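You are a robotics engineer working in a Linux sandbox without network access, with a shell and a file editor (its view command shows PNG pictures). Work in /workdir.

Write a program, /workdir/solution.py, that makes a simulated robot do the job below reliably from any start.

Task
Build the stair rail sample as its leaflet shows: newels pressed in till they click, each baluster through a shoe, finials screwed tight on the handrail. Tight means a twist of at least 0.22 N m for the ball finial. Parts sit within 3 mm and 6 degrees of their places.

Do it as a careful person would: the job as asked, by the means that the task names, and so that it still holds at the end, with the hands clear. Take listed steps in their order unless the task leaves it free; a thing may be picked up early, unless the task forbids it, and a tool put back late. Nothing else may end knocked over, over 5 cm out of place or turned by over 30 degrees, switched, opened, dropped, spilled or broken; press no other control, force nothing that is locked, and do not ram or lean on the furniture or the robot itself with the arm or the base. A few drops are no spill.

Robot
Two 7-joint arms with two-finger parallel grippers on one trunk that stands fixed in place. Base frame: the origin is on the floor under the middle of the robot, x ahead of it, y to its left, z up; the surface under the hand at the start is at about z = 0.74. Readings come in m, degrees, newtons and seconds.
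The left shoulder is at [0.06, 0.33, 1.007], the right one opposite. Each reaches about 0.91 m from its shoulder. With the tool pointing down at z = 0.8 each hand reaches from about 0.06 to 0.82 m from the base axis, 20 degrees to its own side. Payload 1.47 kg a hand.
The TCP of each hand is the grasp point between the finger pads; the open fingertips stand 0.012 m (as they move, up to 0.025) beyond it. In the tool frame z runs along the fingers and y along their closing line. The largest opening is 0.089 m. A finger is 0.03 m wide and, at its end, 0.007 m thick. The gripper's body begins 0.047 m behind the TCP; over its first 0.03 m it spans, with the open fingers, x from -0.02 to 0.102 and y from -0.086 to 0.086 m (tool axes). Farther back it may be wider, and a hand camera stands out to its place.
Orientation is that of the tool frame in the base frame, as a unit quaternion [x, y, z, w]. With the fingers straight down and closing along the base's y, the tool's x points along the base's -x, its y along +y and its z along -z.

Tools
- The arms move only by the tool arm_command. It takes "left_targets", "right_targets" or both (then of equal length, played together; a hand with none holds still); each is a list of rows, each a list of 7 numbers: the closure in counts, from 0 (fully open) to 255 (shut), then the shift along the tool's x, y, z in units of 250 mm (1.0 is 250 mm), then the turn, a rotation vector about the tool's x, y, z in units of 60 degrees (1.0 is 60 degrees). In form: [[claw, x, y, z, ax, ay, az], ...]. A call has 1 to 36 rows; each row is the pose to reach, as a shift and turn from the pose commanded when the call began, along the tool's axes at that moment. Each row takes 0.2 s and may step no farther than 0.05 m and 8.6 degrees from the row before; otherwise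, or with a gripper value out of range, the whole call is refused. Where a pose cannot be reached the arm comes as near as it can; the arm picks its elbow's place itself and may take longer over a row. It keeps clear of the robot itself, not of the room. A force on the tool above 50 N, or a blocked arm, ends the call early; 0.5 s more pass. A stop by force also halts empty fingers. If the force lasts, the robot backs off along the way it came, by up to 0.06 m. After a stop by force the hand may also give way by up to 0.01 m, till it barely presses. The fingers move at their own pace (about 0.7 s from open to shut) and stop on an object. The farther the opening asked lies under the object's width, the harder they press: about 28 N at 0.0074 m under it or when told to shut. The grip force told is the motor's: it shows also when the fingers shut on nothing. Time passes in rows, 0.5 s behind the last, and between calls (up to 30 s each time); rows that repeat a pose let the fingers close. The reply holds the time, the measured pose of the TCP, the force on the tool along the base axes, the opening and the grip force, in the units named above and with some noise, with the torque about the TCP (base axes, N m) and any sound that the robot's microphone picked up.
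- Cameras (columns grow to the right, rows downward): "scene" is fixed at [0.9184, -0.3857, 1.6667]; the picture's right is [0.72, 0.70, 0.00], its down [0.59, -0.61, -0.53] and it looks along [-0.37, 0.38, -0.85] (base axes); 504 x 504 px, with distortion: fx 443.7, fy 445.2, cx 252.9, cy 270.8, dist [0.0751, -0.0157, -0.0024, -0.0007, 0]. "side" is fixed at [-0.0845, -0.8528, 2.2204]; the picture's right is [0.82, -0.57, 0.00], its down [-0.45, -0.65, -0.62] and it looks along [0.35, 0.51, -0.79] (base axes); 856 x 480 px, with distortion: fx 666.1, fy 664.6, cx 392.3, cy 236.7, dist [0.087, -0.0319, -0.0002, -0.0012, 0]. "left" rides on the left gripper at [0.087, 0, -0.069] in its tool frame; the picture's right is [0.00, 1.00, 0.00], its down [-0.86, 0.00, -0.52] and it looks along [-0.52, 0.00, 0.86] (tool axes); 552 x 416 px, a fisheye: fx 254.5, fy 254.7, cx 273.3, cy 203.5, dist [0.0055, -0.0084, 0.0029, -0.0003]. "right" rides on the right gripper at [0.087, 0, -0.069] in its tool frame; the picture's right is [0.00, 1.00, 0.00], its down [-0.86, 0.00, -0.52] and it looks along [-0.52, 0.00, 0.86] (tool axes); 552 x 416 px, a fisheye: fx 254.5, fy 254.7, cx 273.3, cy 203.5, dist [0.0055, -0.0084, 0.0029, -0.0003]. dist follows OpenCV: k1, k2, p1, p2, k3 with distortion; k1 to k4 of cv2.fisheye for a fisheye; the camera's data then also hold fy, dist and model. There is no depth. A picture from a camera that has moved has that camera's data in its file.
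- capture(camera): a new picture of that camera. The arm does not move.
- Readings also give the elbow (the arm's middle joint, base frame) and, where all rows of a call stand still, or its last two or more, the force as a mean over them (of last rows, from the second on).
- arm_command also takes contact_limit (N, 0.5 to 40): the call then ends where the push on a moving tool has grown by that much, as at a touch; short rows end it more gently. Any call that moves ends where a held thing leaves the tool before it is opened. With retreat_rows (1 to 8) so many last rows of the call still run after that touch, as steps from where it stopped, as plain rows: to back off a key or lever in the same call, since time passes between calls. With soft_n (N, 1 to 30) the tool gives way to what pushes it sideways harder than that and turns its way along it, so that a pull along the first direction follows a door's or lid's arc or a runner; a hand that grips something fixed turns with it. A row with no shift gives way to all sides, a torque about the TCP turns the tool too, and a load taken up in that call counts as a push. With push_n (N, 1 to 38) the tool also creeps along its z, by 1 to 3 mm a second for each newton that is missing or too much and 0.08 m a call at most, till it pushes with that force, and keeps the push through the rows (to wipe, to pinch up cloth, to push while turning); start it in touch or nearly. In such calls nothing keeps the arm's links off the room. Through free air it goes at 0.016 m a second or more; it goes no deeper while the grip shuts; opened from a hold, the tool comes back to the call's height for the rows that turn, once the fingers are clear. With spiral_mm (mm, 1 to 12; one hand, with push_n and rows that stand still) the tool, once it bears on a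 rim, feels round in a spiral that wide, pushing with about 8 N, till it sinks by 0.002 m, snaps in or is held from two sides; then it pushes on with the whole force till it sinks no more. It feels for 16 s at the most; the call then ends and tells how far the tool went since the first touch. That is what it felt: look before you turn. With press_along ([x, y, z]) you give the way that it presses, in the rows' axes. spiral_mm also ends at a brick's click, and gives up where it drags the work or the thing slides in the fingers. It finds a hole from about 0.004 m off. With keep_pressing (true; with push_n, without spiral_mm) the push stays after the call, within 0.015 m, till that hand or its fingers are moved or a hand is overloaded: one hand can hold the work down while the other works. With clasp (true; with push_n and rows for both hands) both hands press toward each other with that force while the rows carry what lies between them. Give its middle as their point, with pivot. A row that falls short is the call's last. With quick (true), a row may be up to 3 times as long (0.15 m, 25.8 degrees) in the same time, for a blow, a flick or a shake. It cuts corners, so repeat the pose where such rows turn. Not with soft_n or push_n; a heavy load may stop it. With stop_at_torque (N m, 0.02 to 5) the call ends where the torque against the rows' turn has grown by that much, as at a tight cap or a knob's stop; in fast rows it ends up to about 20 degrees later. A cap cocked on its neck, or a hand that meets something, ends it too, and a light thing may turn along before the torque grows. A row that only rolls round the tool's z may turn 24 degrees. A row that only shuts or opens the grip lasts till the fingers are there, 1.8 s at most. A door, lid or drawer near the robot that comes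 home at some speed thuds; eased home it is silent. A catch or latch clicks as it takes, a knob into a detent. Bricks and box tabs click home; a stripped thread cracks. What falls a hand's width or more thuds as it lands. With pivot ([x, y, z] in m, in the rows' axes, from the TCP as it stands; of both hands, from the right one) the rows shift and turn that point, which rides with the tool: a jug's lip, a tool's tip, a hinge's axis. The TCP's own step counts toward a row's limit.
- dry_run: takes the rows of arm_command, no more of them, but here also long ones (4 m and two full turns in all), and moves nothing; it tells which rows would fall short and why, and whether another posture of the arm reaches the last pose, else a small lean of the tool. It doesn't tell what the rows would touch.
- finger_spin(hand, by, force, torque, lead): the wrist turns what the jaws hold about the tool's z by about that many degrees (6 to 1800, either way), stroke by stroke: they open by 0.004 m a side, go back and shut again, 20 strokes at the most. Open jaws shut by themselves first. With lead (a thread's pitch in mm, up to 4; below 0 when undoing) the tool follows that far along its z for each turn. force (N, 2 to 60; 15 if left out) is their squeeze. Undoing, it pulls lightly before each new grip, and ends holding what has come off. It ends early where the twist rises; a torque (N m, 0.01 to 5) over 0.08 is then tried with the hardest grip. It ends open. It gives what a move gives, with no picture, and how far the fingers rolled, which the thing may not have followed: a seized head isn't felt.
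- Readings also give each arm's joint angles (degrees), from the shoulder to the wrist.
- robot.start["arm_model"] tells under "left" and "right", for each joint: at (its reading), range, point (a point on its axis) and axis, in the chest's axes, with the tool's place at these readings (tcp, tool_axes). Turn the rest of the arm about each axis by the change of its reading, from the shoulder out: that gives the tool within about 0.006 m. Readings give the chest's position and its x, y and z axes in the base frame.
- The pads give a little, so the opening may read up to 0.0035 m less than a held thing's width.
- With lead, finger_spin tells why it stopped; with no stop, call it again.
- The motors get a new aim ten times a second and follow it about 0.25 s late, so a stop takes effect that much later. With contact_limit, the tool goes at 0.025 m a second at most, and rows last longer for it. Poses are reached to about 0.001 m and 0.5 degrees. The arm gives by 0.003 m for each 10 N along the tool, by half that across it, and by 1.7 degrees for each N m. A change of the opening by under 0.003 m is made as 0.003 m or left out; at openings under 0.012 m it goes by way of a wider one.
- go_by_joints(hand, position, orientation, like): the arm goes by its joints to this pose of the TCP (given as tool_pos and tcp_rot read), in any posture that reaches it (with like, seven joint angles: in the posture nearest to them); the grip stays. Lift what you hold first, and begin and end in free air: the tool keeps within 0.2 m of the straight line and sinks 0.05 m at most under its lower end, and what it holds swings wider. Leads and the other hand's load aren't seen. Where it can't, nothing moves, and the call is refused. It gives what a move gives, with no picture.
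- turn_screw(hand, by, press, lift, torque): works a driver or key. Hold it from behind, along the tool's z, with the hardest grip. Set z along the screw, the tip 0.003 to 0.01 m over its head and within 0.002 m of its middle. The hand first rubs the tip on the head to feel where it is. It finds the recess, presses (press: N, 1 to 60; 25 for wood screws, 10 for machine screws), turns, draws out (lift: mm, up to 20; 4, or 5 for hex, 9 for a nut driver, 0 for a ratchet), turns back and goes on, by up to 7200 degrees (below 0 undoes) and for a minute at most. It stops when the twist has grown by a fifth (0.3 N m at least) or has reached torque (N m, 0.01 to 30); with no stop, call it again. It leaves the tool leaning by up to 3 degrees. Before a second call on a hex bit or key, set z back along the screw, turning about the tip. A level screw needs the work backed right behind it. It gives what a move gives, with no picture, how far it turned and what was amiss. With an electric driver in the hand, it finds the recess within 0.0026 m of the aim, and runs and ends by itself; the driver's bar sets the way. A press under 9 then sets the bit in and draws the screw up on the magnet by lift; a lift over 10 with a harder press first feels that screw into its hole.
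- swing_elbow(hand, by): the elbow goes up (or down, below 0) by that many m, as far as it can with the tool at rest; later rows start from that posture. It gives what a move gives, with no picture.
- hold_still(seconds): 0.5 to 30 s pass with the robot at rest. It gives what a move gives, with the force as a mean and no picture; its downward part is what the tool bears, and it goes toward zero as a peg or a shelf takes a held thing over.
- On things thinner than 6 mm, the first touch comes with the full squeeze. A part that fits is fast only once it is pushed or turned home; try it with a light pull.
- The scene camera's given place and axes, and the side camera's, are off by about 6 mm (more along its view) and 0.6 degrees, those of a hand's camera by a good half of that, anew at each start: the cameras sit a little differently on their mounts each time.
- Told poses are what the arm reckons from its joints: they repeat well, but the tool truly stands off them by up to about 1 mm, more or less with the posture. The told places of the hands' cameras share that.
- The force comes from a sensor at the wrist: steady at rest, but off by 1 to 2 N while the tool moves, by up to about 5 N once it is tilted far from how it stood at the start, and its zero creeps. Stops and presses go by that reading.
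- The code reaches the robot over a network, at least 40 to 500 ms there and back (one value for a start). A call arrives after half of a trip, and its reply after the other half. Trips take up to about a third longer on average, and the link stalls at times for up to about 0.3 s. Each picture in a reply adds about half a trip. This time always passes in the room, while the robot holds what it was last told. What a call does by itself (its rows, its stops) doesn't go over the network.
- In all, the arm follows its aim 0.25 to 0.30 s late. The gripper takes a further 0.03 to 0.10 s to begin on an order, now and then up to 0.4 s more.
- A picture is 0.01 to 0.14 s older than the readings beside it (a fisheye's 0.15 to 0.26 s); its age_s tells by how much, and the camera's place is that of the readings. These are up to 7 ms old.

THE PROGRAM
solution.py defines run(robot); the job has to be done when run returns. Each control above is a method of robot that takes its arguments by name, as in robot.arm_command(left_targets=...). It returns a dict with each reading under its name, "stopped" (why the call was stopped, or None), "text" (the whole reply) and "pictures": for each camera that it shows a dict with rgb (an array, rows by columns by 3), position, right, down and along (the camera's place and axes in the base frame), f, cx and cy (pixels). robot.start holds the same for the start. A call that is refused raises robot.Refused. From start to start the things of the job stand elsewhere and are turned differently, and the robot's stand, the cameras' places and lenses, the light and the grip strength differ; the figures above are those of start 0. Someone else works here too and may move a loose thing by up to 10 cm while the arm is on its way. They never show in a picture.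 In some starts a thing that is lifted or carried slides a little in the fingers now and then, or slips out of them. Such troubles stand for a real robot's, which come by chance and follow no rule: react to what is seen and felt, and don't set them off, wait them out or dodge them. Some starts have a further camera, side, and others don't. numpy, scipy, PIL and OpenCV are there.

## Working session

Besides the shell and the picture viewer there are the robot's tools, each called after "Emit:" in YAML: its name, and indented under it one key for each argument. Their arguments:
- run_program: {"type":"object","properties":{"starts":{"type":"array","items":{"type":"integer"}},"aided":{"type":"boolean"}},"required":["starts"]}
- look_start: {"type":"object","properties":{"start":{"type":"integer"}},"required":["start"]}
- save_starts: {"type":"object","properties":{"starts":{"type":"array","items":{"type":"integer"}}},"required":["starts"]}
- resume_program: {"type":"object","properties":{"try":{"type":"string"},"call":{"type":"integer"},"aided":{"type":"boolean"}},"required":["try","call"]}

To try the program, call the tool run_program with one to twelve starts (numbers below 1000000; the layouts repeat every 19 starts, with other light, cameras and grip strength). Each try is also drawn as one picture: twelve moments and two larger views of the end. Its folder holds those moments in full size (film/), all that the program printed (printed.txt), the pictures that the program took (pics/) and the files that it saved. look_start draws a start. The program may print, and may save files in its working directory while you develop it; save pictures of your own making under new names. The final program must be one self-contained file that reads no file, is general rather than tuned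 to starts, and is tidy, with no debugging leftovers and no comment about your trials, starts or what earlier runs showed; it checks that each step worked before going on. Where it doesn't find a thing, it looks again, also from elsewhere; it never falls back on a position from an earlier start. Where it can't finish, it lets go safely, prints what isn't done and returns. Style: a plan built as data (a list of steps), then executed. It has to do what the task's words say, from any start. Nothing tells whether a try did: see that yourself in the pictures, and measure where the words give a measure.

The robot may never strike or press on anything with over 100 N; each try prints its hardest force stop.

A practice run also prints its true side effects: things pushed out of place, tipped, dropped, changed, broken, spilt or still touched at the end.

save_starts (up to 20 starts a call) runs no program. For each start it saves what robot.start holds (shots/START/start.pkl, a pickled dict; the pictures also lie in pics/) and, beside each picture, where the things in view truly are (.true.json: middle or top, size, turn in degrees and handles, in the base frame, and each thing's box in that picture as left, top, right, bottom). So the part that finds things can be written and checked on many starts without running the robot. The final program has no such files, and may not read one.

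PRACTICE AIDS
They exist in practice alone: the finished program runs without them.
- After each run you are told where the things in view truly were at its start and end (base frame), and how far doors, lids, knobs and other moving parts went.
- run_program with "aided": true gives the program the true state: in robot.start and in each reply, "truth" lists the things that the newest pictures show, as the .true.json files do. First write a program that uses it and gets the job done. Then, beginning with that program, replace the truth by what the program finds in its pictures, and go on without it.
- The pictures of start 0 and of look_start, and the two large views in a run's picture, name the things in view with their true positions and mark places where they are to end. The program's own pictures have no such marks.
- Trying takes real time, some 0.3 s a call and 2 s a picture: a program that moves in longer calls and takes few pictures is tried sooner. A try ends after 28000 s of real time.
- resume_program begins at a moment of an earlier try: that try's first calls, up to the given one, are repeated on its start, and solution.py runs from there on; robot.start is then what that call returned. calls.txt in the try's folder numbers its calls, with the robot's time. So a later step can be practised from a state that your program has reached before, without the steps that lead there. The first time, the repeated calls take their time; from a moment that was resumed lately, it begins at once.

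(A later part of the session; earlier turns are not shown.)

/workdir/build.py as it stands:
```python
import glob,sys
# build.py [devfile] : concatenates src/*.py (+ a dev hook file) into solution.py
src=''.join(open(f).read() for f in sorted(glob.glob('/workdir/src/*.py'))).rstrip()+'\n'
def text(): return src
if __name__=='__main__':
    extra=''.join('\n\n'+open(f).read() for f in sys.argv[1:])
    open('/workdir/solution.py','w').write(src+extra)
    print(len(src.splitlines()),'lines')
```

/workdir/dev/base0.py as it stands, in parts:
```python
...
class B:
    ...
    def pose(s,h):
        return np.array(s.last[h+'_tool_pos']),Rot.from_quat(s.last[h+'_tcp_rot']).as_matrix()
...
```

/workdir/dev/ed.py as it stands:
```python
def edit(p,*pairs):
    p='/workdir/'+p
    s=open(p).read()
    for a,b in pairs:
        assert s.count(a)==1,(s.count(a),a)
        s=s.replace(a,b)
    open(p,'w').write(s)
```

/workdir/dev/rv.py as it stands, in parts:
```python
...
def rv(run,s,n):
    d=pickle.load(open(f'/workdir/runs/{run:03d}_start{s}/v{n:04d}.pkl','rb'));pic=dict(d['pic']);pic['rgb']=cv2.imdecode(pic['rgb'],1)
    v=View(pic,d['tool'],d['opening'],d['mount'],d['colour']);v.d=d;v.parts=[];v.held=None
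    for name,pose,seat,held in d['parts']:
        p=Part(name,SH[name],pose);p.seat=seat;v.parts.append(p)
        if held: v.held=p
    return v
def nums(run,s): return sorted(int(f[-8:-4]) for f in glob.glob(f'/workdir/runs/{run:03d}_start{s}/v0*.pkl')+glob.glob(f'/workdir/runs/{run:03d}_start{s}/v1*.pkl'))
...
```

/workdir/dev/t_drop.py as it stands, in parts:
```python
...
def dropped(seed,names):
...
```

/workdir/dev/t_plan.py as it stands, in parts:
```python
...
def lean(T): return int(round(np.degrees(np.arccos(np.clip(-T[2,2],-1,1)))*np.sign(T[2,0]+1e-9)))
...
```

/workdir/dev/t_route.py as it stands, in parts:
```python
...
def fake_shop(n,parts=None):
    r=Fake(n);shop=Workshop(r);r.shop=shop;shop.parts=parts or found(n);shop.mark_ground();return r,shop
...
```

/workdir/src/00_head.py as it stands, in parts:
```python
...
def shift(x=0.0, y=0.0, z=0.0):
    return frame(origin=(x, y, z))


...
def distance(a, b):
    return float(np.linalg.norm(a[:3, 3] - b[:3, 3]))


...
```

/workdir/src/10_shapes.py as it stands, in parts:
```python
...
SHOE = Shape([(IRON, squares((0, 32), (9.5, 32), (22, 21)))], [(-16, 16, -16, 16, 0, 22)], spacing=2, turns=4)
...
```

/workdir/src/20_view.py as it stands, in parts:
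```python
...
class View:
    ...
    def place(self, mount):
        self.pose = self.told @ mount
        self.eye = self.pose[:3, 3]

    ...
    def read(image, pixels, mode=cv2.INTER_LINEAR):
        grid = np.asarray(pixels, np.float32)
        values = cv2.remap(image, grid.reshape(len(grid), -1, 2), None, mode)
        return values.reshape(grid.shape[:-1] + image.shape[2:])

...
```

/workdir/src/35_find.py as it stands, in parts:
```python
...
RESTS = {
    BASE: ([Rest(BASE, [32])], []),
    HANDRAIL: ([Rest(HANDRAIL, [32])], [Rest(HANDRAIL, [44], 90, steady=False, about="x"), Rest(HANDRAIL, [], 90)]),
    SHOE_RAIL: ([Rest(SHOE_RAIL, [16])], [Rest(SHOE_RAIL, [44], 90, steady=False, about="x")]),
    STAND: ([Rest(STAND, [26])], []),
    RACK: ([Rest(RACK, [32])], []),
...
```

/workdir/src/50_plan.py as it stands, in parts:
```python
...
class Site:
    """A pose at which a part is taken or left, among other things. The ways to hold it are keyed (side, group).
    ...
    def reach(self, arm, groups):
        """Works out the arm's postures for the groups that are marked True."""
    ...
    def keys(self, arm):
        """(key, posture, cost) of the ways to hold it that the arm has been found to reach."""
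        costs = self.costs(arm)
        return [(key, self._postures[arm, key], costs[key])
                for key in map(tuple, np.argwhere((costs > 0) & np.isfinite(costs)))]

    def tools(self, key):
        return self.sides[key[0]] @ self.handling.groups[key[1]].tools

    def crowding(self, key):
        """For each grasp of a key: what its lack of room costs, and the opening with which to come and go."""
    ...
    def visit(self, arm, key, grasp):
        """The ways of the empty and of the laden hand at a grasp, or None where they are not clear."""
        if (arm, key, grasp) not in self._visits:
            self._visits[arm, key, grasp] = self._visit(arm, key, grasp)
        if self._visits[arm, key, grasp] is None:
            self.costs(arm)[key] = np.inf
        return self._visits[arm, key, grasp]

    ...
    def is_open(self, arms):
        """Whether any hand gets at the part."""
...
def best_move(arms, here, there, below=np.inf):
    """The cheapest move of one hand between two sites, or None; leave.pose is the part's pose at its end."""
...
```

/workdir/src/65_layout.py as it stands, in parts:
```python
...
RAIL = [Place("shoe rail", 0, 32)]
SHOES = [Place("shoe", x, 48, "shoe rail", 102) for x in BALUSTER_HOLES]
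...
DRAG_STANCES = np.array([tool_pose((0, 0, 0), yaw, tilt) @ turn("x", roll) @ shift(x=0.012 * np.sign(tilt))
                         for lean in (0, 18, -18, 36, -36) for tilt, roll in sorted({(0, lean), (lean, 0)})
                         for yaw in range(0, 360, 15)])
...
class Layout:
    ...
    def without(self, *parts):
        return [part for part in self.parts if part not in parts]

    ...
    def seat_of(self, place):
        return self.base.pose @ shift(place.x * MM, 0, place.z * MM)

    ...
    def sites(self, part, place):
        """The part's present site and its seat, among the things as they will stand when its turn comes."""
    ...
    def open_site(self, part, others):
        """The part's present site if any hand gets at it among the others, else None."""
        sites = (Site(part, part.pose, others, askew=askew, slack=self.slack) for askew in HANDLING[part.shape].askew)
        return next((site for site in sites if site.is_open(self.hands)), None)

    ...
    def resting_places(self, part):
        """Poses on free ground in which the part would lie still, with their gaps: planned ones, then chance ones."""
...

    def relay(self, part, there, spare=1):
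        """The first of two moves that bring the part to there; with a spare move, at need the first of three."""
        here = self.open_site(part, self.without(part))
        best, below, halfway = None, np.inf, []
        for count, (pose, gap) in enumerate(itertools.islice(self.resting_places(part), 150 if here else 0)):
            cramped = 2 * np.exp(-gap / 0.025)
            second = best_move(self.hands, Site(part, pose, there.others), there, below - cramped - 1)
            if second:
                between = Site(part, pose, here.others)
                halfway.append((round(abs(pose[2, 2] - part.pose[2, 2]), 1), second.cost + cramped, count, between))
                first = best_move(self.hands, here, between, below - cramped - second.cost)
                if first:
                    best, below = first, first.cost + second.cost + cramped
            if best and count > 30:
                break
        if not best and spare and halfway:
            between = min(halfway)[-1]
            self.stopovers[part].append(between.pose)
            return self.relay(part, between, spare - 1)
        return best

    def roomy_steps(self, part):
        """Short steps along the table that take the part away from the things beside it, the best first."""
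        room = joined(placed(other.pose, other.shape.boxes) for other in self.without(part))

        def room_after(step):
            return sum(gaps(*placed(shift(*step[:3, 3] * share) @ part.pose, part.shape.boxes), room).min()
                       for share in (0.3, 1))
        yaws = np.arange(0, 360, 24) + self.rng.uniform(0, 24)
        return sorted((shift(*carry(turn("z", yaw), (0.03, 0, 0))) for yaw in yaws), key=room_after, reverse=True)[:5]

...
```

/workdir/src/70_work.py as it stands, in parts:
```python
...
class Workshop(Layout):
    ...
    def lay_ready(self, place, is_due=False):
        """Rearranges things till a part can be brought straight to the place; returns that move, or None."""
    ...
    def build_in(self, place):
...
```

```bash
cd /workdir; cat dev/t_route.py; sed -n 1,225p src/10_shapes.py
```

```text
# offline: a fake robot that only does kinematics, to test planning and routes
import sys;sys.path.insert(0,'/workdir/dev')
from t_close import *
class Fake:
    class Refused(Exception): pass
    def __init__(s,n):
        s.start=pickle.load(open(f'/workdir/shots/{n}/start.pkl','rb'));s.arms={h:Arm(h,s.start) for h in HANDS};s.t=0;s.legs=0;s.w={h:0.0889 for h in HANDS};s.shop=None
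    def reply(s):
        r={'stopped':None,'text':''}
        for h,a in s.arms.items():
            T=a.chain.forward(a.joints)[0][0]
            r.update({h+'_tool_pos':T[:3,3],h+'_tcp_rot':Rotation.from_matrix(T[:3,:3]).as_quat(),h+'_joint angles':np.degrees(a.joints),h+'_grip_width':s.w[h],h+'_force':[0,0,0],h+'_wrist_torque':[0,0,0]})
        return r
    def hold_still(s,seconds): s.t+=seconds+.8; return s.reply()
    def go_by_joints(s,hand,position,orientation,like):
        a=s.arms[hand];q,ok=a.chain.solve(frame(Rotation.from_quat(orientation).as_matrix(),position),np.radians(like));assert ok[0]
        P=a.chain.forward(np.linspace(a.joints,q[0],30))[0][:,:3,3];d=unit(P[-1]-P[0]);off=np.linalg.norm(np.cross(P-P[0],d),axis=1).max();sink=min(P[0,2],P[-1,2])-P[:,2].min()
        if off>0.19 or sink>0.045: print('   wide leg',round(off,2),round(sink,3))
        s.t+=1.2+np.degrees(np.abs(q[0]-a.joints).max())/60;s.legs+=1;a.joints=q[0];return s.reply()
    def arm_command(s,**k):
        h='left' if 'left_targets' in k else 'right';a=s.arms[h];rows=np.array(k[h+'_targets']);T=a.chain.forward(a.joints)[0][0]
        q=a.chain.follow(a.joints,[T@frame(Rotation.from_rotvec(r[4:]*60,degrees=True).as_matrix(),r[1:4]*.25) for r in rows])
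        if q is None: print('   falls short')
        else: a.joints=q[-1]
        s.t+=len(rows)*.2+.8;s.w[h]=0.0889*(1-rows[-1,0]/255)
        if rows[-1,0]==255 and any(x.way_out or x.held for x in s.shop.hands if x.name==h) and CUR: s.w[h]=CUR[0].width-.001
        return {**s.reply(),'text':'snap'}
def fake_shop(n,parts=None):
    r=Fake(n);shop=Workshop(r);r.shop=shop;shop.parts=parts or found(n);shop.mark_ground();return r,shop
import types
Hand.look=lambda s:s.wait() or types.SimpleNamespace(tool=s.tool)
Workshop.refit=lambda s,part,*a,**k:(part.pose,0.7,100)
Workshop.is_shifted=lambda *a:False
Fake.finger_spin=lambda s,**k:{**s.reply(),'fingers rolled':2000,'stopped':'the twist at the wrist rose to the torque asked for'}
def lean(T): return int(round(np.degrees(np.arccos(np.clip(-T[2,2],-1,1)))*np.sign(T[2,0]+1e-9)))
OUT=[];CUR=[]
_take=Workshop.take
def take(s,hand,part,visit): CUR[:]=[visit];return _take(s,hand,part,visit)
Workshop.take=take
def desc(m,tag,t): OUT.append(f"{m.part.name[:1]}{m.part.name.split()[-1][:2]}{tag}:{m.arm.name[0]}{lean(m.take.tool)},{lean(m.leave.tool)}{'A%d'%m.take.askew if m.take.askew else ''}({m.cost:.1f}{'' if time.time()-t<10 else ' %ds'%(time.time()-t)})")
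_det=Workshop.detour
def det(s,place):
    t=time.time();m=_det(s,place)
    desc(m,'*',t) if m else OUT.append('NO-'+place.name+' %ds'%(time.time()-t));return m
Workshop.detour=det
_dir=Workshop.direct_move
def dire(s,place):
    t=time.time();m=_dir(s,place)
    if m and sys._getframe(2).f_code.co_name=='build_in' and (m.cost>2 or time.time()-t>10): desc(m,'',t)
    return m
Workshop.direct_move=dire
def play(r,shop,label):
    t=time.time();OUT.clear()
    for step in PLAN[1:]:
        try: getattr(shop,step.action)(step.place)
        except Trouble as e:
            OUT.append(f'FAIL[{step}: {e}]')
            for h in shop.hands: h.held=None
            if step.action=='build_in':
              for p in shop.loose_for(step.place,shop.parts)[:1]: p.place=step.place;p.pose=shop.seat_of(p.place);p.seat=inverse(shop.base.pose)@p.pose
    print(label,'sim',round(r.t),'cpu',round(time.time()-t),*OUT,flush=True)
if __name__=='__main__':
  for n in map(int,sys.argv[1:]): play(*fake_shop(n),n)

# ---------------------------------------------------------------- the parts as drawings

def oblong(z, length, width=None, x=0.0, y=0.0):
    a, b = length / 2, (width or length) / 2
    return np.array([[x + a, y + b, z], [x - a, y + b, z], [x - a, y - b, z], [x + a, y - b, z]])


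def circle(z, radius, x=0.0, y=0.0, corners=16):
    t = np.arange(corners) * 2 * np.pi / corners
    radius = radius * (1 + 1 / np.cos(np.pi / corners)) / 2
    return np.stack([x + radius * np.cos(t), y + radius * np.sin(t), np.full(corners, float(z))], 1)


def squares(*sections):
    return [oblong(z, side) for z, side in sections]


def turned(*sections, x=0.0, corners=16):
    return [circle(z, radius, x, corners=corners) for z, radius in sections]


def moulding(half_length, *profile):
    """A bar along x; its profile (y, z) runs anticlockwise."""
    return [np.array([[x, y, z] for y, z in profile], float) for x in (-half_length, half_length)]


SILHOUETTE, STEP, CREASE = 0, 1, 2
WOOD, IRON, WHITE, STEEL = range(4)


class Shape:
    """A rigid thing: stacks of rings for its look, marks on its faces and boxes for its bulk.

    solids: (material, rings); marks: (outline, face normal, is the inside brighter); hollow: rings of a bore.
    """

    def __init__(self, solids, boxes, marks=(), hollow=None, spacing=3.0, turns=1):
        self.material = solids[0][0]
        self.boxes = box_table(boxes)
        self.turns = turns
        self.labels = [np.array(outline) * MM for outline, _, brighter in marks if brighter]
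        self._edges, self._hulls = [], []
        for material, rings in solids:
            self._add_solid(material, np.array(rings, float), hollow)
        for outline, normal, brighter in marks:
            self._add_mark(np.array(outline, float), np.array(normal, float), brighter)
        self._sample(spacing)
        most = max(len(hull) for hull in self._hulls)
        self.planes = np.array([np.resize(hull, (most, 4)) for hull in self._hulls]) * [1, 1, 1, MM]
        self.corners = np.concatenate([np.concatenate(rings) for _, rings in solids]) * MM
        self.middle = (self.corners.min(0) + self.corners.max(0)) / 2
        self.radius = np.linalg.norm(self.corners - self.middle, axis=1).max()

    def _add_solid(self, material, rings, hollow):
        axis = unit(rings[-1].mean(0) - rings[0].mean(0))
        normals, centres = self._faces(rings)
        for k in range(len(rings) - 1):
            sides = np.c_[normals[k], np.sum(normals[k] * centres[k], 1)]
            ends = [[*-axis, -axis @ rings[k, 0]], [*axis, axis @ rings[k + 1, 0]]]
            if hollow is None and axis @ (rings[k + 1, 0] - rings[k, 0]) > 0.01:
                self._hulls.append(np.r_[sides, ends])
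        if hollow is None:
            return self._add_skin(material, rings, axis)
        bore = np.array(hollow, float)
        self._add_skin(material, np.r_[bore[:1], rings, bore[::-1]], None)
        sides = np.c_[normals.reshape(-1, 3), np.sum(normals * centres, 2).ravel()]
        for normal, centre in zip(*[faces[0] for faces in self._faces(bore)]):
            self._hulls.append(np.r_[sides, [[*-axis, -axis @ rings[0, 0]], ends[1], [*-normal, -normal @ centre]]])

    @staticmethod
    def _faces(rings):
        beside = np.roll(rings, -1, 1)
        normals = unit(np.cross(beside[1:] - rings[:-1], rings[1:] - beside[:-1]))
        return normals, (rings[:-1] + rings[1:] + beside[:-1] + beside[1:]) / 4

    def _add_skin(self, material, rings, axis):
        """Edges with the two faces that meet there; without an axis the rings close on themselves."""
        normals, centres = self._faces(rings)
        count, corners = rings.shape[:2]
        for k, j in itertools.product(range(count), range(corners)):
            a, b = rings[k, j], rings[k, (j + 1) % corners]
            if k < count - 1:
                self._edges.append((a, rings[k + 1, j], normals[k, j - 1], normals[k, j],
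                                    centres[k, j - 1], centres[k, j], material, corners < 12, 0))
            if axis is None and k == count - 1:
                continue
            below = (normals[k - 1, j], centres[k - 1, j]) if k or axis is None else (-axis, rings[0].mean(0))
            above = (normals[k, j], centres[k, j]) if k < count - 1 else (axis, rings[k].mean(0))
            self._edges.append((a, b, below[0], above[0], below[1], above[1], material, True, 0))

    def _add_mark(self, outline, normal, brighter):
        middle = outline.mean(0)
        for a, b in zip(outline, np.roll(outline, -1, 0)):
            beyond = a + b - middle
            sides = (middle, beyond) if brighter else (beyond, middle)
            self._edges.append((a, b, normal, normal, *sides, self.material, False, 1))

    def _sample(self, spacing):
        a, b, n1, n2, c1, c2, material, crisp, mark = (np.array(column) for column in zip(*self._edges))
        length = np.linalg.norm(b - a, axis=1)
        along = unit(b - a)
        into = [unit(c - a - along * np.sum((c - a) * along, 1, keepdims=True)) for c in (c1, c2)]
        counts = np.maximum(1, np.round(length / spacing)).astype(int)
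        edge = np.repeat(np.arange(len(a)), counts)
        share = np.concatenate([(np.arange(n) + 0.5) / n for n in counts])
        self.points = (a[edge] + (b - a)[edge] * share[:, None]) * MM
        self.along, self.length = along[edge], (length / counts)[edge] * MM
        self.normals, self.into = np.stack([n1, n2], 1)[edge], np.stack(into, 1)[edge]
        self.sharp = (crisp & (np.sum(n1 * n2, 1) < 0.93))[edge]
        self.stuff, self.mark = material[edge], mark[edge] > 0

    def hides(self, eye, points, slack=0.0003):
        """Which of the points lie behind this thing as seen from the eye (all in its own frame)."""
        rays = points - eye
        reach = np.clip((rays @ (self.middle - eye)) / np.sum(rays * rays, 1), 0, 1)
        near = np.linalg.norm(eye + rays * reach[:, None] - self.middle, axis=1) < self.radius
        hidden = np.zeros(len(points), bool)
        if near.any():
            room = (self.planes[..., 3] - slack - self.planes[..., :3] @ eye)[..., None]
            rate = self.planes[..., :3] @ rays[near].T
            crossing = room / np.where(np.abs(rate) < 1e-12, 1e-12, rate)
            enter = np.where(rate < -1e-12, crossing, 0).max(1)
            leave = np.where(rate > -1e-12, crossing, 1).min(1)
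            hidden[near] = (np.maximum(enter, 0) < np.minimum(leave, 1)).any(0)
        return hidden

    def contains(self, points, slack=0.0):
        return ((self.planes[..., :3] @ points.T) < self.planes[..., 3:] + slack).all(1).any(0)

    def alike(self):
        """The turns that leave the thing looking the same."""
        return [turn("z", 360 * k / self.turns) for k in range(self.turns)]


UP, DOWNWARD = (0, 0, 1), (0, 0, -1)
BALUSTER_HOLES, NEWEL_HOLES, DOWELS, RACK_HOLES = (-102, -34, 34, 102), (-170, 170), (-68, 68), (-90, -30, 30, 90)


def newel_shape(material, body, marks=()):
    return Shape([*[(material, rings) for rings in body], (material, squares((0, 24), (22, 24))),
                  (STEEL, turned((180, 4), (233, 4), corners=12))],
                 [(-12, 12, -12, 12, 0, 22), (-21, 21, -21, 21, 22, 180), (-4, 4, -4, 4, 180, 233)],
                 marks, spacing=4, turns=4)


def flutes():
    face = [np.array([[21, y - 1.4, 62], [21, y + 1.4, 62], [21, y + 1.4, 162], [21, y - 1.4, 162]])
            for y in (-9, 0, 9)]
    return [(carry(turn("z", yaw), outline), carry(turn("z", yaw), (1, 0, 0)), False)
            for yaw in (0, 90, 180, 270) for outline in face]


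def skirt_shape(material):
    walls = [(-29.5, 29.5, 21.7, 29.5, 0, 26), (-29.5, 29.5, -29.5, -21.7, 0, 26)]
    walls += [(y0, y1, x0, x1, z0, z1) for x0, x1, y0, y1, z0, z1 in walls]
    return Shape([(material, squares((0, 59), (17.5, 59), (26, 49.5)))], walls,
                 hollow=squares((0, 43.5), (26, 43.5)), turns=4)


def baluster_shape(ornament, radius):
    return Shape([(IRON, squares((0, 12.7), (182, 12.7))), (IRON, turned((182, 4), (189, 4), (193, 2), corners=12)),
                  (IRON, turned(*ornament))],
                 [(-6.4, 6.4, -6.4, 6.4, 0, 182), (-4, 4, -4, 4, 182, 193),
                  (-radius, radius, -radius, radius, ornament[0][0], ornament[-1][0])], spacing=4, turns=4)


BASE = Shape(
    [(WOOD, moulding(210, (50, 0), (50, 32), (-58, 32), (-63, 31), (-67, 27), (-68, 22), (-66, 16), (-50, 0))),
     *[(WOOD, turned((32, 4), (47, 4), x=x, corners=12)) for x in DOWELS]],
    [(-210, 210, -68, 50, 0, 32), (-72, -64, -4, 4, 32, 47), (64, 72, -4, 4, 32, 47)],
    [*[(oblong(32, 14, x=x), UP, False) for x in BALUSTER_HOLES],
     *[(oblong(32, 25.4, x=x), UP, False) for x in NEWEL_HOLES],
     (oblong(32, 132, 17, y=-41.5), UP, True), (oblong(32, 50, 12, x=-172, y=-42), UP, True)], spacing=5)
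SHOE_RAIL = Shape(
    [(WOOD, [oblong(0, 273.4, 45.5), oblong(15.6, 273.4, 45.5)])], [(-137, 137, -23, 23, 0, 16)],
    [mark for z, normal in ((16, UP), (0, DOWNWARD)) for mark in
     [*[(oblong(z, 14, x=x), normal, False) for x in BALUSTER_HOLES],
      *[(circle(z, 4.5, x, corners=8), normal, False) for x in DOWELS]]], spacing=4, turns=2)
HALF_RAIL = [(23, 0), (25.8, 19),
             *[(17.3 + 8.5 * np.cos(t), 31.5 + 8.5 * np.sin(t)) for t in np.radians(range(0, 91, 18))]]
HANDRAIL = Shape(
    [(WOOD, moulding(200, *HALF_RAIL, *[(-y, z) for y, z in HALF_RAIL[::-1]]))],
    [(-200, 200, -26, 26, 0, 40)],
    [*[(circle(40, 5, x, corners=8), UP, False) for x in NEWEL_HOLES],
     *[(circle(0, 8, x), DOWNWARD, False) for x in NEWEL_HOLES + BALUSTER_HOLES]], spacing=5, turns=2)
SHOE = Shape([(IRON, squares((0, 32), (9.5, 32), (22, 21)))], [(-16, 16, -16, 16, 0, 22)], spacing=2, turns=4)
TWISTED = baluster_shape(((80, 6), (86, 7.6), (146, 7.6), (152, 6)), 8)
KNUCKLE = baluster_shape(((96, 6.5), (101, 9), (107, 8.5), (115, 13), (121, 13), (129, 8.5), (135, 9), (140, 6.5)), 13)
WHITE_NEWEL = newel_shape(WHITE, [squares((22, 42), (178, 42), (180, 39))], flutes())
OAK_NEWEL = newel_shape(WOOD, [
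    squares((22, 42), (62, 42), (71, 30)), squares((140, 30), (148, 42), (178, 42), (180, 39)),
    turned((71, 14), (75, 17.5), (81, 14), (93, 18.7), (128, 13.5), (135, 17.5), (140, 14))])
WHITE_SKIRT, OAK_SKIRT = skirt_shape(WHITE), skirt_shape(WOOD)
FINIAL = Shape(
    [(WOOD, turned((0, 15.5), (15.2, 15.5), (17, 10),
                   *[(34.4 + 17.6 * np.sin(t), 17.6 * np.cos(t)) for t in np.radians(range(-54, 90, 17))]))],
    [(-14, 14, -14, 14, 0, 18), (-15.5, 15.5, -15.5, 15.5, 18, 52)],
    [(circle(0, 4.5, corners=8), DOWNWARD, False)], spacing=2.5, turns=24)
BALL = np.array([0, 0, 34.4]) * MM
RACK = Shape([(WOOD, [oblong(0, 240, 70), oblong(38, 240, 70)])], [(-120, 120, -35, 35, 0, 38)], spacing=5, turns=2)
STAND = Shape([(WOOD, [oblong(0, 170, 70), oblong(30, 170, 70)])], [(-85, 85, -35, 35, 0, 30)],
              [(oblong(30, 26, x=x), UP, False) for x in (-45, 45)], spacing=5, turns=2)
LEAFLET = Shape(
    [(WHITE, moulding(210, (0, 0), (1, 0), (154, 265.5), (153, 266)))],
    [(-210, 210, 19 * k, 200, 0, 33.3 * (k + 1)) for k in range(8)],
    [([(x, 0.5 * up, 0.866 * up) for x, up in ((9, 21), (193, 21), (193, 73), (9, 73))], (0, -0.866, 0.5), False)],
    spacing=10)
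LEAFLET_PICTURE = Shape([(WOOD, [oblong(z, 195, 60, x=101, y=23) for z in (0, 42)])], [(9, 193, 0, 46, 0, 42)])


def finger_tip(opening):
    """How far the fingertips stand beyond the TCP; the fingers swing on links of 55 mm."""
    return (np.sqrt(55 ** 2 - (opening / MM / 2 - 9) ** 2) - 30) * MM


def gripper_rows(opening):
    """The hand as boxes in the tool frame (millimetres); the first four are the fingers."""
    y, tip = opening / MM / 2, finger_tip(opening) / MM
    side = [(-16, 16, y, y + 8, tip - 12, tip), (-16, 16, y, y + 14, tip - 62, tip - 12),
            (-12, 12, y, y + 24, tip - 75, tip - 50), (-9, 9, 30, y * 0.8 + 54, tip - 105, tip - 62)]
    rows = [row for x0, x1, y0, y1, z0, z1 in side for row in ((x0, x1, y0, y1, z0, z1), (x0, x1, -y1, -y0, z0, z1))]
    return rows + [(-22, 30, -53, 53, -80, -45), (-38, 38, -55, 55, -170, -80), (-58, -30, -20, 20, -122, -82),
                   (72, 113, -16, 16, -100, -65), (35, 90, -12, 12, -130, -85)]
```

```bash
cd /workdir; export OMP_NUM_THREADS=1 OPENBLAS_NUM_THREADS=1; cat > /tmp/t10.py <<'E'
import sys;sys.path.insert(0,'/workdir/dev')
from t_drop import *
from rv import rv,nums
print(np.round([(np.array(x)[:3,3]-0.012*np.sign(round(x[2,0],3))*x[:3,0])[2] for x in DRAG_STANCES[::24]],4))
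v=rv(20,88,nums(20,88)[-1]);r,shop=fake_shop(12,v.parts)
for p,pl in zip([p for p in v.parts if p.name=='shoe rail'],RAIL): p.place=pl
for p in v.parts:
    if p.name=='shoe' and p.seat is not None: p.place=min(SHOES,key=lambda pl:distance(shop.seat_of(pl),p.pose))
sh=[p for p in v.parts if p.name=='shoe' and p.seat is None][0]
print(sh.pose.round(3))
for k in range(4):
    t=time.time()
    try: shop.build_in(SHOES[3]);print('ok',OUT,time.time()-t);break
    except Trouble as e: print(e,OUT,time.time()-t,sh.middle)
E
timeout 550 python3 /tmp/t10.py & (timeout 550 python3 dev/t_drop.py 0 12 finial,white\ skirt,finial,oak\ newel > /tmp/td1.txt 2>&1); wait; cat /tmp/td1.txt
```

```text
[0. 0. 0. 0. 0. 0. 0. 0. 0.]
[[-0.406 -0.061  0.912  0.68 ]
 [-0.025  0.998  0.056 -0.222]
 [-0.914  0.    -0.407  0.759]
 [ 0.     0.     0.     1.   ]]
the shoe cannot be brought to its place as it lay ['NO-shoe 13s', 'NO-shoe 12s', 'drag:r18'] 26.484448194503784 [ 0.6935 -0.2441  0.7541]
the shoe cannot be brought to its place as it lay ['NO-shoe 13s', 'NO-shoe 12s', 'drag:r18', 'NO-shoe 54s', 'NO-shoe 58s', 'drag:r0'] 113.06000328063965 [ 0.6977 -0.2662  0.7541]
the shoe cannot be brought to its place as it lay ['NO-shoe 13s', 'NO-shoe 12s', 'drag:r18', 'NO-shoe 54s', 'NO-shoe 58s', 'drag:r0', 'NO-shoe 55s', 'NO-shoe 52s', 'drag:r0'] 107.80709409713745 [ 0.7199 -0.2626  0.7541]
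the shoe cannot be brought to its place as it lay ['NO-shoe 13s', 'NO-shoe 12s', 'drag:r18', 'NO-shoe 54s', 'NO-shoe 58s', 'drag:r0', 'NO-shoe 55s', 'NO-shoe 52s', 'drag:r0', 'NO-shoe 59s', 'NO-shoe 43s', 'drag:r0'] 103.24125504493713 [ 0.6976 -0.2658  0.7541]
ok 0/16 finial170e t88 [353 188  17] ffi*:l-23,65(3.1) 10s
ok 1/8 white skirt-170 t180 [679 161  13] wsk*:l-10,70(2.5 12s) 16s
ok 2/15 finial-170e t88 [642 222  17] ffi*:l-23,65(3.6) 10s
ok 3/15 oak newel170 t90 [544 357  21] 5s
ok 4/13 finial170 t88 [ 650 -164   17] drag:r18 ffi*:r-2,-2(2.1 23s) ffi*:r-28,60(2.7) 32s
ok 5/12 white skirt-170 t100 [490 358  30] wsk*:l0,0(1.9) 8s
ok 6/8 finial170e t88 [673 197  17] ffi*:l2,2(5.0 31s) ffi*:l-28,60(2.9) 35s
ok 7/17 oak newel170 t90 [576 -72  21] 3s
ok 8/13 finial-170 t88 [422 322  17] ffi*:l63,-25(3.3) 4s
ok 9/8 white skirt-170 t180 [670 243  13] wsk*:l55,-25(3.4 11s) 14s
ok 10/14 finial170e t88 [416 205  17] one*:r15,15(3.4 61s) [no clear way for the right hand] one*:r-10,-10(3.5 45s) [no clear way for the right hand] one*:r15,15(4.4 93s) [no clear way for the right hand] one*:r-15,-15(4.6 60s) [no clear way for the right hand] one*:l25,25(4.6 49s) [no clear way for the left hand] one*:r40,40(4.7 70s) ffi*:l-23,65(4.2) 394s
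ok 11/2 oak newel170 t90 [701 179  21] 3s
```

```bash
cd /workdir; export OMP_NUM_THREADS=1 OPENBLAS_NUM_THREADS=1; grep -n "RESTS\b" src/35_find.py | head; sed -n 1,60p src/35_find.py; cat > /tmp/t11.py <<'E'
import sys;sys.path.insert(0,'/workdir/dev')
from t_drop import *
from rv import rv,nums
v=rv(20,88,nums(20,88)[-1]);r,shop=fake_shop(12,v.parts)
for p in v.parts: print(p.name,p.seat is not None,(p.middle*1000).round(),round(np.degrees(np.arctan2(p.pose[1,0],p.pose[0,0]))))
for p,pl in zip([p for p in v.parts if p.name=='shoe rail'],RAIL): p.place=pl
for p in v.parts:
    if p.name=='shoe' and p.seat is not None: p.place=min(SHOES,key=lambda pl:distance(shop.seat_of(pl),p.pose))
sh=[p for p in v.parts if p.name=='shoe' and p.seat is None][0]
sh.pose=shift(0.027,-0.04)@sh.pose
here=shop.open_site(sh,shop.without(sh));print(here and here.askew)
for arm in shop.hands:
    here.reach(arm,True)
    for key,_,c in here.keys(arm):
        costs=here.crowding(key)[0]+here.handling.groups[key[1]].costs
        if np.isfinite(costs.min()): print(arm.name,key,round(c,2),costs.min().round(2),lean(here.tools(key)[0]),here.handling.groups[key[1]].width,bool(here.visit(arm,key,costs.argmin())))
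print([ (np.round(x.pose[2,2],2),x.steady,x.heights) for k in RESTS[SHOE] for x in k])
print(len(list(itertools.islice(shop.resting_places(sh),150))))
E
timeout 550 python3 /tmp/t11.py
```

```text
35:RESTS = {
159:        for rest in RESTS[shape][0] + (RESTS[shape][1] if fallen else []):
167:                likely = (1 if rest in RESTS[shape][0] else 0.9) * (0.9 if leaning else 1)

# ---------------------------------------------------------------- finding things

class Rest:
    """One way in which a thing may lie on the table, and the heights (mm) at which it is told best.

    Only in a steady way is a thing ever put down. A way without heights serves only to right a thing that is upset.
    """

    def __init__(self, shape, heights, tipped=0.0, steady=True, about="y"):
        pose = turn(about, tipped) @ shift(*-shape.middle)
        self.pose = shift(z=TABLE - carry(pose, shape.corners)[:, 2].min()) @ pose
        self.shape, self.heights, self.steady = shape, heights, steady
        self.turns = shape.turns if tipped % 180 == 0 else 1
        self.reach = np.linalg.norm(carry(self.pose, shape.corners)[:, :2], axis=1).max()

    def at(self, x, y, yaw):
        return shift(x, y) @ turn("z", yaw) @ self.pose

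    def stencil(self, height, step):
        """A picture of its section, above 0 within and below 0 in a band around it."""
        half = int(self.reach / step) + 6
        spots = table_grid(step / 3, TABLE + (height - 1) * MM, np.array([[-half - 1 / 3, half + 0.5]] * 2) * step)
        section = self.shape.contains(carry(inverse(self.pose), spots.reshape(-1, 3))).reshape(spots.shape[:2])
        section = section.astype(np.uint8)
        for label in self.shape.labels:
            corners = (carry(self.pose, label) - spots[0, 0])[:, 1::-1] * 3 / step
            cv2.fillConvexPoly(section, corners.round().astype(np.int32), 0)
        band = cv2.dilate(section, cv2.getStructuringElement(cv2.MORPH_ELLIPSE, (19, 19))) - section
        both = section / max(section.sum(), 1) - band / max(band.sum(), 1)
        return 9 * cv2.resize(both.astype(np.float32), (2 * half + 1,) * 2, interpolation=cv2.INTER_AREA)


# For each shape: the ways in which it is laid out, then the ways in which it may come down after a fall.
RESTS = {
    BASE: ([Rest(BASE, [32])], []),
    HANDRAIL: ([Rest(HANDRAIL, [32])], [Rest(HANDRAIL, [44], 90, steady=False, about="x"), Rest(HANDRAIL, [], 90)]),
    SHOE_RAIL: ([Rest(SHOE_RAIL, [16])], [Rest(SHOE_RAIL, [44], 90, steady=False, about="x")]),
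    STAND: ([Rest(STAND, [26])], []),
    RACK: ([Rest(RACK, [32])], []),
    LEAFLET: ([Rest(LEAFLET_PICTURE, [42])], []),
    SHOE: ([Rest(SHOE, [8, 16])], [Rest(SHOE, [16], 180), Rest(SHOE, [16], 90, steady=False),
                                   Rest(SHOE, [16], 114), Rest(SHOE, [], 40)]),
    FINIAL: ([Rest(FINIAL, [16], 88)], [Rest(FINIAL, [8, 32])]),
    WHITE_NEWEL: ([Rest(WHITE_NEWEL, [42], 90), Rest(WHITE_NEWEL, [180], steady=False)], []),
    OAK_NEWEL: ([Rest(OAK_NEWEL, [26], 90), Rest(OAK_NEWEL, [42, 100, 180], steady=False)], []),
    TWISTED: ([], [Rest(TWISTED, [8], 89.5), Rest(TWISTED, [62, 116, 170], steady=False)]),
    KNUCKLE: ([], [Rest(KNUCKLE, [8], 86.5), Rest(KNUCKLE, [62, 116, 170], steady=False)]),
    **{skirt: ([Rest(skirt, [26])], [Rest(skirt, [26], 180), Rest(skirt, [32], 100)])
       for skirt in (WHITE_SKIRT, OAK_SKIRT)},
}


def righted(shape, pose):
    """The pose of a thing that is let go, with its y level: if it leans on the edge of its foot, it falls back."""
    pose = min(pose @ np.array(shape.alike()), key=lambda alike: round(abs(alike[2, 1]), 1))
    if not 0.7 < pose[2, 2] < 0.99:
        return pose
    corners, swing = carry(pose, shape.corners), unit(np.cross(pose[:3, 2], UP)) * np.arccos(pose[2, 2])
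    return nudged(pose, np.r_[0, 0, 0, swing], corners[corners[:, 2].argmin()])
base False [578. 144. 763.] -88
leaflet False [854. 117. 873.] -83
handrail False [461. 115. 760.] 90
shoe rail True [588. 143. 780.] 92
newel stand False [625. 415. 755.] 0
oak newel False [811. 506. 761.] -29
rack False [ 584. -173.  759.] 2
white newel False [867. 364. 761.] -3
white skirt False [411. 382. 753.] -4
oak skirt False [564. 590. 753.] 58
finial False [448. 535. 757.] 2
finial False [385. 113. 757.] -21
shoe True [587. 178. 799.] -88
shoe True [585. 247. 799.] 92
shoe True [589. 109. 799.] 91
twisted baluster False [ 674. -171.  842.] 4
knuckle baluster False [ 614. -173.  842.] 3
twisted baluster False [ 554. -174.  842.] 5
knuckle baluster False [ 493. -176.  842.] 1
shoe False [ 690. -222.  754.] -176
0
right (np.int64(0), np.int64(5)) 0.75 0.86 -41 0.032 True
right (np.int64(0), np.int64(6)) 0.55 0.59 -36 0.032 True
right (np.int64(0), np.int64(7)) 0.53 0.55 -31 0.032 True
right (np.int64(2), np.int64(0)) 0.53 1.64 66 0.032 True
right (np.int64(2), np.int64(1)) 0.64 1.97 71 0.032 False
right (np.int64(2), np.int64(56)) 0.38 0.43 -14 0.032 False
right (np.int64(2), np.int64(57)) 0.05 0.39 -9 0.032 True
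right (np.int64(2), np.int64(58)) 0.02 0.37 -4 0.032 True
right (np.int64(2), np.int64(59)) 0.01 0.4 1 0.032 True
right (np.int64(2), np.int64(60)) 0.01 0.42 6 0.032 True
right (np.int64(2), np.int64(61)) 0.02 0.45 11 0.032 True
right (np.int64(2), np.int64(62)) 0.04 0.47 16 0.032 True
right (np.int64(2), np.int64(63)) 0.07 0.5 21 0.032 True
right (np.int64(2), np.int64(64)) 0.11 0.53 26 0.032 True
right (np.int64(2), np.int64(65)) 0.15 0.55 31 0.032 True
right (np.int64(2), np.int64(66)) 0.19 0.58 36 0.032 True
right (np.int64(2), np.int64(67)) 0.23 0.61 41 0.032 True
right (np.int64(2), np.int64(68)) 0.27 0.79 46 0.032 True
right (np.int64(2), np.int64(69)) 0.32 1.04 51 0.032 True
right (np.int64(2), np.int64(70)) 0.38 1.12 56 0.032 True
right (np.int64(2), np.int64(71)) 0.45 1.39 61 0.032 True
[(np.float64(1.0), True, [8, 16]), (np.float64(-1.0), True, [16]), (np.float64(0.0), False, [16]), (np.float64(-0.41), True, [16]), (np.float64(0.77), True, [])]
150
```

```bash
cd /workdir; export OMP_NUM_THREADS=1 OPENBLAS_NUM_THREADS=1; cat > /tmp/t11.py <<'E'
import sys;sys.path.insert(0,'/workdir/dev')
from t_drop import *
from rv import rv,nums
v=rv(20,88,nums(20,88)[-1]);r,shop=fake_shop(12,v.parts)
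for p,pl in zip([p for p in v.parts if p.name=='shoe rail'],RAIL): p.place=pl
for p in v.parts:
    if p.name=='shoe' and p.seat is not None: p.place=min(SHOES,key=lambda pl:distance(shop.seat_of(pl),p.pose))
sh=[p for p in v.parts if p.name=='shoe' and p.seat is None][0]
print([(p.name,p.place and p.place.x) for p in v.parts], sh.shape is SHOE)
sh.pose=shift(0.027,-0.04)@sh.pose
here=shop.open_site(sh,shop.without(sh));there=shop.sites(sh,SHOES[3])[1]
print(there.is_open(shop.hands))
for pose,gap in itertools.islice(shop.resting_places(sh),40):
    second=best_move(shop.hands,Site(sh,pose,there.others),there)
    first=best_move(shop.hands,here,Site(sh,pose,here.others))
    print(pose[2,2].round(2),pose[:2,3].round(2),round(gap,3),second and second.cost,first and first.cost)
E
timeout 550 python3 /tmp/t11.py; cat dev/rv.py; head -30 dev/t_close.py
```

```text
[('base', None), ('leaflet', None), ('handrail', None), ('shoe rail', 0), ('newel stand', None), ('oak newel', None), ('rack', None), ('white newel', None), ('white skirt', None), ('oak skirt', None), ('finial', None), ('finial', None), ('shoe', -34), ('shoe', -102), ('shoe', 34), ('twisted baluster', None), ('knuckle baluster', None), ('twisted baluster', None), ('knuckle baluster', None), ('shoe', None)] True
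True
1.0 [0.44 0.46] 0.031 1.1197651096290853 None
-1.0 [0.69 0.14] 0.032 None 2.257858227328787
-0.41 [0.7  0.34] 0.026 None None
0.77 [0.65 0.56] 0.027 1.2735458929317658 None
1.0 [0.71 0.07] 0.049 0.9192523526753446 None
-0.41 [0.49 0.43] 0.03 None None
0.77 [0.7  0.26] 0.03 2.661296605889153 None
1.0 [0.79 0.44] 0.026 1.4416631102703314 None
0.77 [ 0.75 -0.02] 0.029 2.9423846277760908 None
1.0 [0.7 0.2] 0.042 0.8470093114464451 None
0.77 [0.74 0.03] 0.025 1.4974513387655741 None
1.0 [ 0.72 -0.05] 0.052 1.133928654784107 None
1.0 [0.45 0.46] 0.031 1.0444107302397683 None
-1.0 [ 0.72 -0.07] 0.044 None 1.6671473688037795
-1.0 [ 0.74 -0.  ] 0.028 None None
0.77 [0.68 0.5 ] 0.029 1.2783758706278159 None
0.77 [0.76 0.44] 0.029 2.986380349575589 None
-0.41 [0.68 0.5 ] 0.032 None None
0.77 [ 0.68 -0.09] 0.027 2.5375946349096394 None
1.0 [ 0.72 -0.03] 0.05 1.1002000099918479 None
-1.0 [0.59 0.51] 0.027 None None
1.0 [ 0.69 -0.07] 0.032 0.8147570926862492 None
-1.0 [0.73 0.05] 0.028 None 1.4034182001072997
1.0 [ 0.7  -0.09] 0.03 0.831854886530051 None
1.0 [0.72 0.12] 0.033 1.1368300175910881 None
0.77 [0.65 0.51] 0.032 2.0603038348669136 None
0.77 [ 0.72 -0.  ] 0.05 2.1592159046589536 None
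-0.41 [0.73 0.21] 0.028 None None
-1.0 [0.64 0.5 ] 0.033 None None
-1.0 [ 0.7  -0.01] 0.036 None 1.6997553141760937
-1.0 [ 0.71 -0.04] 0.054 None 1.4902255474258925
-1.0 [0.71 0.24] 0.033 None None
-0.41 [ 0.73 -0.01] 0.027 None 1.0549153018498019
0.77 [0.55 0.51] 0.032 1.5563979273754855 None
-1.0 [0.7  0.03] 0.037 None 1.543963073559612
0.77 [0.49 0.46] 0.029 1.51882564189545 None
1.0 [0.7 0.2] 0.042 0.8903670075590044 None
-1.0 [0.69 0.26] 0.035 None None
-1.0 [0.69 0.13] 0.028 None 2.3593465401957854
-0.41 [ 0.73 -0.05] 0.054 None 0.9532646166084828
# views saved by log_hook
import sys;sys.path.insert(0,'/workdir/dev')
from dr import *
SH={n:x for n,x,_ in KIT}
def rv(run,s,n):
    d=pickle.load(open(f'/workdir/runs/{run:03d}_start{s}/v{n:04d}.pkl','rb'));pic=dict(d['pic']);pic['rgb']=cv2.imdecode(pic['rgb'],1)
    v=View(pic,d['tool'],d['opening'],d['mount'],d['colour']);v.d=d;v.parts=[];v.held=None
    for name,pose,seat,held in d['parts']:
        p=Part(name,SH[name],pose);p.seat=seat;v.parts.append(p)
        if held: v.held=p
    return v
def nums(run,s): return sorted(int(f[-8:-4]) for f in glob.glob(f'/workdir/runs/{run:03d}_start{s}/v0*.pkl')+glob.glob(f'/workdir/runs/{run:03d}_start{s}/v1*.pkl'))
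def over(v,parts=None,scale=2,box=None,gam=0.6,dots=True):
    im=cv2.resize((255*(np.clip(v.rgb[...,::-1],0,255)/255)**gam).astype(np.uint8),None,fx=scale,fy=scale,interpolation=cv2.INTER_CUBIC)
    for p in (v.parts if parts is None else parts) if dots else []:
        o=Outline(p.shape,p.pose,v,[q for q in v.parts if q is not p],3)
        for q,k in zip(o.pixels,o.kind if o.count else []): cv2.circle(im,tuple(np.round(((q+.5)*scale-.5)*4).astype(int)),4,COL[k],-1,cv2.LINE_AA,2)
    if box: x0,y0,x1,y1=[int(k*scale) for k in box];im=im[y0:y1,x0:x1]
    return im
if __name__=='__main__':
    # rv.py scale box|- dots run:start:n ...
    sc=float(sys.argv[1]);box=None if sys.argv[2]=='-' else tuple(map(int,sys.argv[2].split(',')));ims=[]
    for a in sys.argv[4:]:
        v=rv(*map(int,a.split(':')))
        for dots in {'0':[False],'1':[True],'2':[False,True]}[sys.argv[3]]:
            im=np.ascontiguousarray(over(v,None,sc,box,dots=dots));cv2.putText(im,a,(3,14),0,0.5,(0,0,255),1);ims.append(im)
    sheet(ims,max(1,min(len(ims),1900//ims[0].shape[1])))
import sys;sys.path.insert(0,'/workdir/dev')
from dr import *
from t_find import ORDER,yaw_part
SH={n:s for n,s,_ in ORDER}
def found(s): return [Part(n,SH[n],p) for n,p in pickle.load(open(f'/workdir/sv/found{s}.pkl','rb'))]
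_c={}
def close(s,name):
    if s not in _c: _c[s]=pickle.load(open(f'/workdir/sv/cal{s}.pkl','rb'))
    f=f'/workdir/runs/005_start{s}/{name}.pkl';h=load_view(f).hand[0].upper()
    return load_view(f,*_c[s][h][:2])
def show(s,pname,names,idx=0,scale=3,crop=(600,450),gam=1,free=None,pose=None):
    P=found(s);part=[p for p in P if p.name==pname][idx];oth=[p for p in P if p is not part and p.name!='rack'];ims=[]
    vs=[close(s,n) for n in names]
    p0=part.pose if pose is None else pose
    for v in vs:
        p=fit(part.shape,p0,[v],on_table(3,3) if free is None else free,oth)
        print(pname,v.name[-12:],np.round((p[:3,3]-p0[:3,3])*1000,1),round(angle_between(p,p0),1),np.round(support(part.shape,p,[v],oth),2))
        ims.append(draw(v,[(part.shape,p)],scale,crop,oth,gam))
    return ims
```

```bash
cd /workdir; export OMP_NUM_THREADS=1 OPENBLAS_NUM_THREADS=1; python3 - <<'E'
import sys;sys.path.insert(0,'dev')
from ed import edit
s=open('src/65_layout.py').read()
a=s.index('    def relay(self');b=s.index('    def roomy_steps')
new='''    def relay(self, part, there):
        """The first of two moves that bring the part to there, or at need the first of three."""
        here = self.open_site(part, self.without(part))
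        best, below, early, late = None, np.inf, [], []
        for count, (pose, gap) in enumerate(itertools.islice(self.resting_places(part), 150 if here else 0)):
            between, cramped = Site(part, pose, here.others), 2 * np.exp(-gap / 0.025)
            last = best_move(self.hands, Site(part, pose, there.others), there, below - cramped - 1)
            first = last and best_move(self.hands, here, between, below - cramped - last.cost)
            if first:
                best, below = first, first.cost + last.cost + cramped
            elif last:
                late.append((cramped + last.cost, count, between))
            else:
                early.append((cramped, count, between))
            if best and count > 30:
                break
        return best or self.long_relay(here, sorted(early), sorted(late))

    def long_relay(self, here, early, late):
        """The first move of the cheapest way from here by an early site to a late one; both are listed with costs."""
        best, below, stopover = None, np.inf, []
        for cost, _, site in early if late else []:
            first = best_move(self.hands, here, site, below - cost - late[0][0] - 1)
            for more, _, onward in late if first else []:
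                second = best_move(self.hands, site, onward, below - cost - first.cost - more)
                if second:
                    best, below, stopover = first, cost + first.cost + second.cost + more, [onward.pose]
        if best:
            self.stopovers[here.part] += stopover
        return best

'''
open('src/65_layout.py','w').write(s[:a]+new+s[b:])
E
python3 build.py; cat dev/t_fallen.py; (timeout 550 python3 /tmp/t10.py > /tmp/o1.txt 2>&1) & cat > /tmp/t12.py <<'E'
import sys;sys.path.insert(0,'/workdir/dev')
from t_drop import *
import traceback
s,r,shop,place,q,early=dropped(10,['finial']*11)
for p in shop.parts: print(p.name,p.seat is not None,(p.middle*1000).round(),round(np.degrees(np.arctan2(p.pose[1,0],p.pose[0,0]))))
try: shop.lay_ready(place)
except Trouble as e:
    traceback.print_exc()
    for h in shop.hands: print(h.name,h.held and h.held.name,h.tool.round(2),np.degrees(h.joints).round())
print(OUT)
E
timeout 400 python3 /tmp/t12.py; wait; cat /tmp/o1.txt
```

```text
2150 lines
# offline: can each fallen part of run 014 be brought to its (last) place?
import sys;sys.path.insert(0,'/workdir/dev')
from x2 import *
def cases(s):
    P0=found(s);seen=[]
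    for k in (0,1):
        if not os.path.exists(f'/workdir/sv/drop{s}_{k}.pkl'): continue
        for n,p,l in pickle.load(open(f'/workdir/sv/drop{s}_{k}.pkl','rb')):
            q=Part(n,SH[n],p,l)
            if q.shape in HANDLING and all(np.linalg.norm(q.middle-o.middle)>0.006 for o in P0+seen if o.name==n): seen.append(q);yield q
def staged(s,q,which=-1):
    P=found(s);r,shop=fake_shop(s,P);places=[pl for pl in PLACES if pl.name==q.name];place=places[which]
    P.remove(min(shop.named(q.name),key=lambda o:np.linalg.norm(o.middle-q.middle)))
    for pl in PLACES[:PLACES.index(place)]:
        o=shop.loose_for(pl,P)[0];o.place=pl;o.pose=shop.seat_of(pl);o.seat=inverse(shop.base.pose)@o.pose
    P[:]=[o for o in P if o.seat is not None or not overlaps(o.shape,o.pose,[q],0.003) or o.shape not in HANDLING]
    q.place=place;P.append(q);return r,shop,place
def attempt(s,q,which=-1):
    tag=f"{s} {q.name} t{np.degrees(np.arccos(np.clip(q.pose[2,2],-1,1))):.0f} {(q.middle*1000).round().astype(int)-(0,0,740)}"
    r,shop,place=staged(s,q,which);OUT.clear();t=time.time();slacks=[]
    try: shop.build_in(place);res='ok'
    except Trouble as e: res=f'FAIL {e}'
    print(tag,res,*OUT,'slack' if shop.slack else '',f'{time.time()-t:.0f}s',flush=True)
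if __name__=='__main__':
    for s in map(int,sys.argv[1:]):
        for q in cases(s): attempt(s,q)
base False [471. -27. 764.] 88
leaflet False [757. -21. 873.] -91
handrail False [307.  36. 760.] 87
shoe rail True [462. -27. 780.] 88
newel stand False [525. 266. 755.] 0
oak newel False [375. 281. 761.] -87
rack False [ 484. -342.  759.] 14
white newel False [678. 339. 761.] -102
white skirt False [291. 345. 753.] 82
oak skirt False [572. 403. 753.] 18
finial False [385. 461. 757.] -128
shoe True [ 459. -129.  799.] 88
shoe True [461. -61. 799.] 88
shoe True [463.   7. 799.] 88
shoe True [465.  75. 799.] 88
twisted baluster False [ 572. -321.  842.] 14
twisted baluster False [ 455. -349.  842.] 14
knuckle baluster False [ 396. -363.  842.] 14
knuckle baluster False [ 513. -335.  842.] 14
finial False [416. 205. 757.] 49
left None [[ 1.   0.  -0.   0.3]
 [ 0.  -1.  -0.   0.5]
 [-0.   0.  -1.   1.1]
 [ 0.   0.   0.   1. ]] [-35. -35.  -0. 126.  -0.  89. -35.]
right oak newel [[-0.04  1.   -0.01  0.37]
 [ 0.96  0.05  0.26  0.34]
 [ 0.26  0.   -0.97  0.8 ]
 [ 0.    0.    0.    1.  ]] [ 64.  57.  -0.  62.  10.  48. -35.]
['one*:r15,15(3.4 52s)']
[0. 0. 0. 0. 0. 0. 0. 0. 0.]
[[-0.406 -0.061  0.912  0.68 ]
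 [-0.025  0.998  0.056 -0.222]
 [-0.914  0.    -0.407  0.759]
 [ 0.     0.     0.     1.   ]]
the shoe cannot be brought to its place as it lay ['NO-shoe 11s', 'NO-shoe 12s', 'drag:r18'] 24.288311004638672 [ 0.6935 -0.2441  0.7541]
ok ['NO-shoe 11s', 'NO-shoe 12s', 'drag:r18', 'ssh*:r-4,-4(1.7 44s)', 'ssh*:l39,-35(1.8)'] 52.939536809921265Traceback (most recent call last):
  File "/tmp/t12.py", line 6, in <module>
    try: shop.lay_ready(place)
         ~~~~~~~~~~~~~~^^^^^^^
  File "/workdir/src/70_work.py", line 333, in lay_ready
    self.put_down(move.arm, move.leave)
    ~~~~~~~~~~~~~^^^^^^^^^^^^^^^^^^^^^^
  File "/workdir/src/70_work.py", line 266, in put_down
    self.travel(hand, visit.raised)
    ~~~~~~~~~~~^^^^^^^^^^^^^^^^^^^^
  File "/workdir/src/70_work.py", line 44, in travel
    hand.travel(stop, self.room_for(hand))
    ~~~~~~~~~~~^^^^^^^^^^^^^^^^^^^^^^^^^^^
  File "/workdir/src/60_hand.py", line 135, in travel
    raise Trouble(f"no clear way for the {self.name} hand")
S.Trouble: no clear way for the right hand
```

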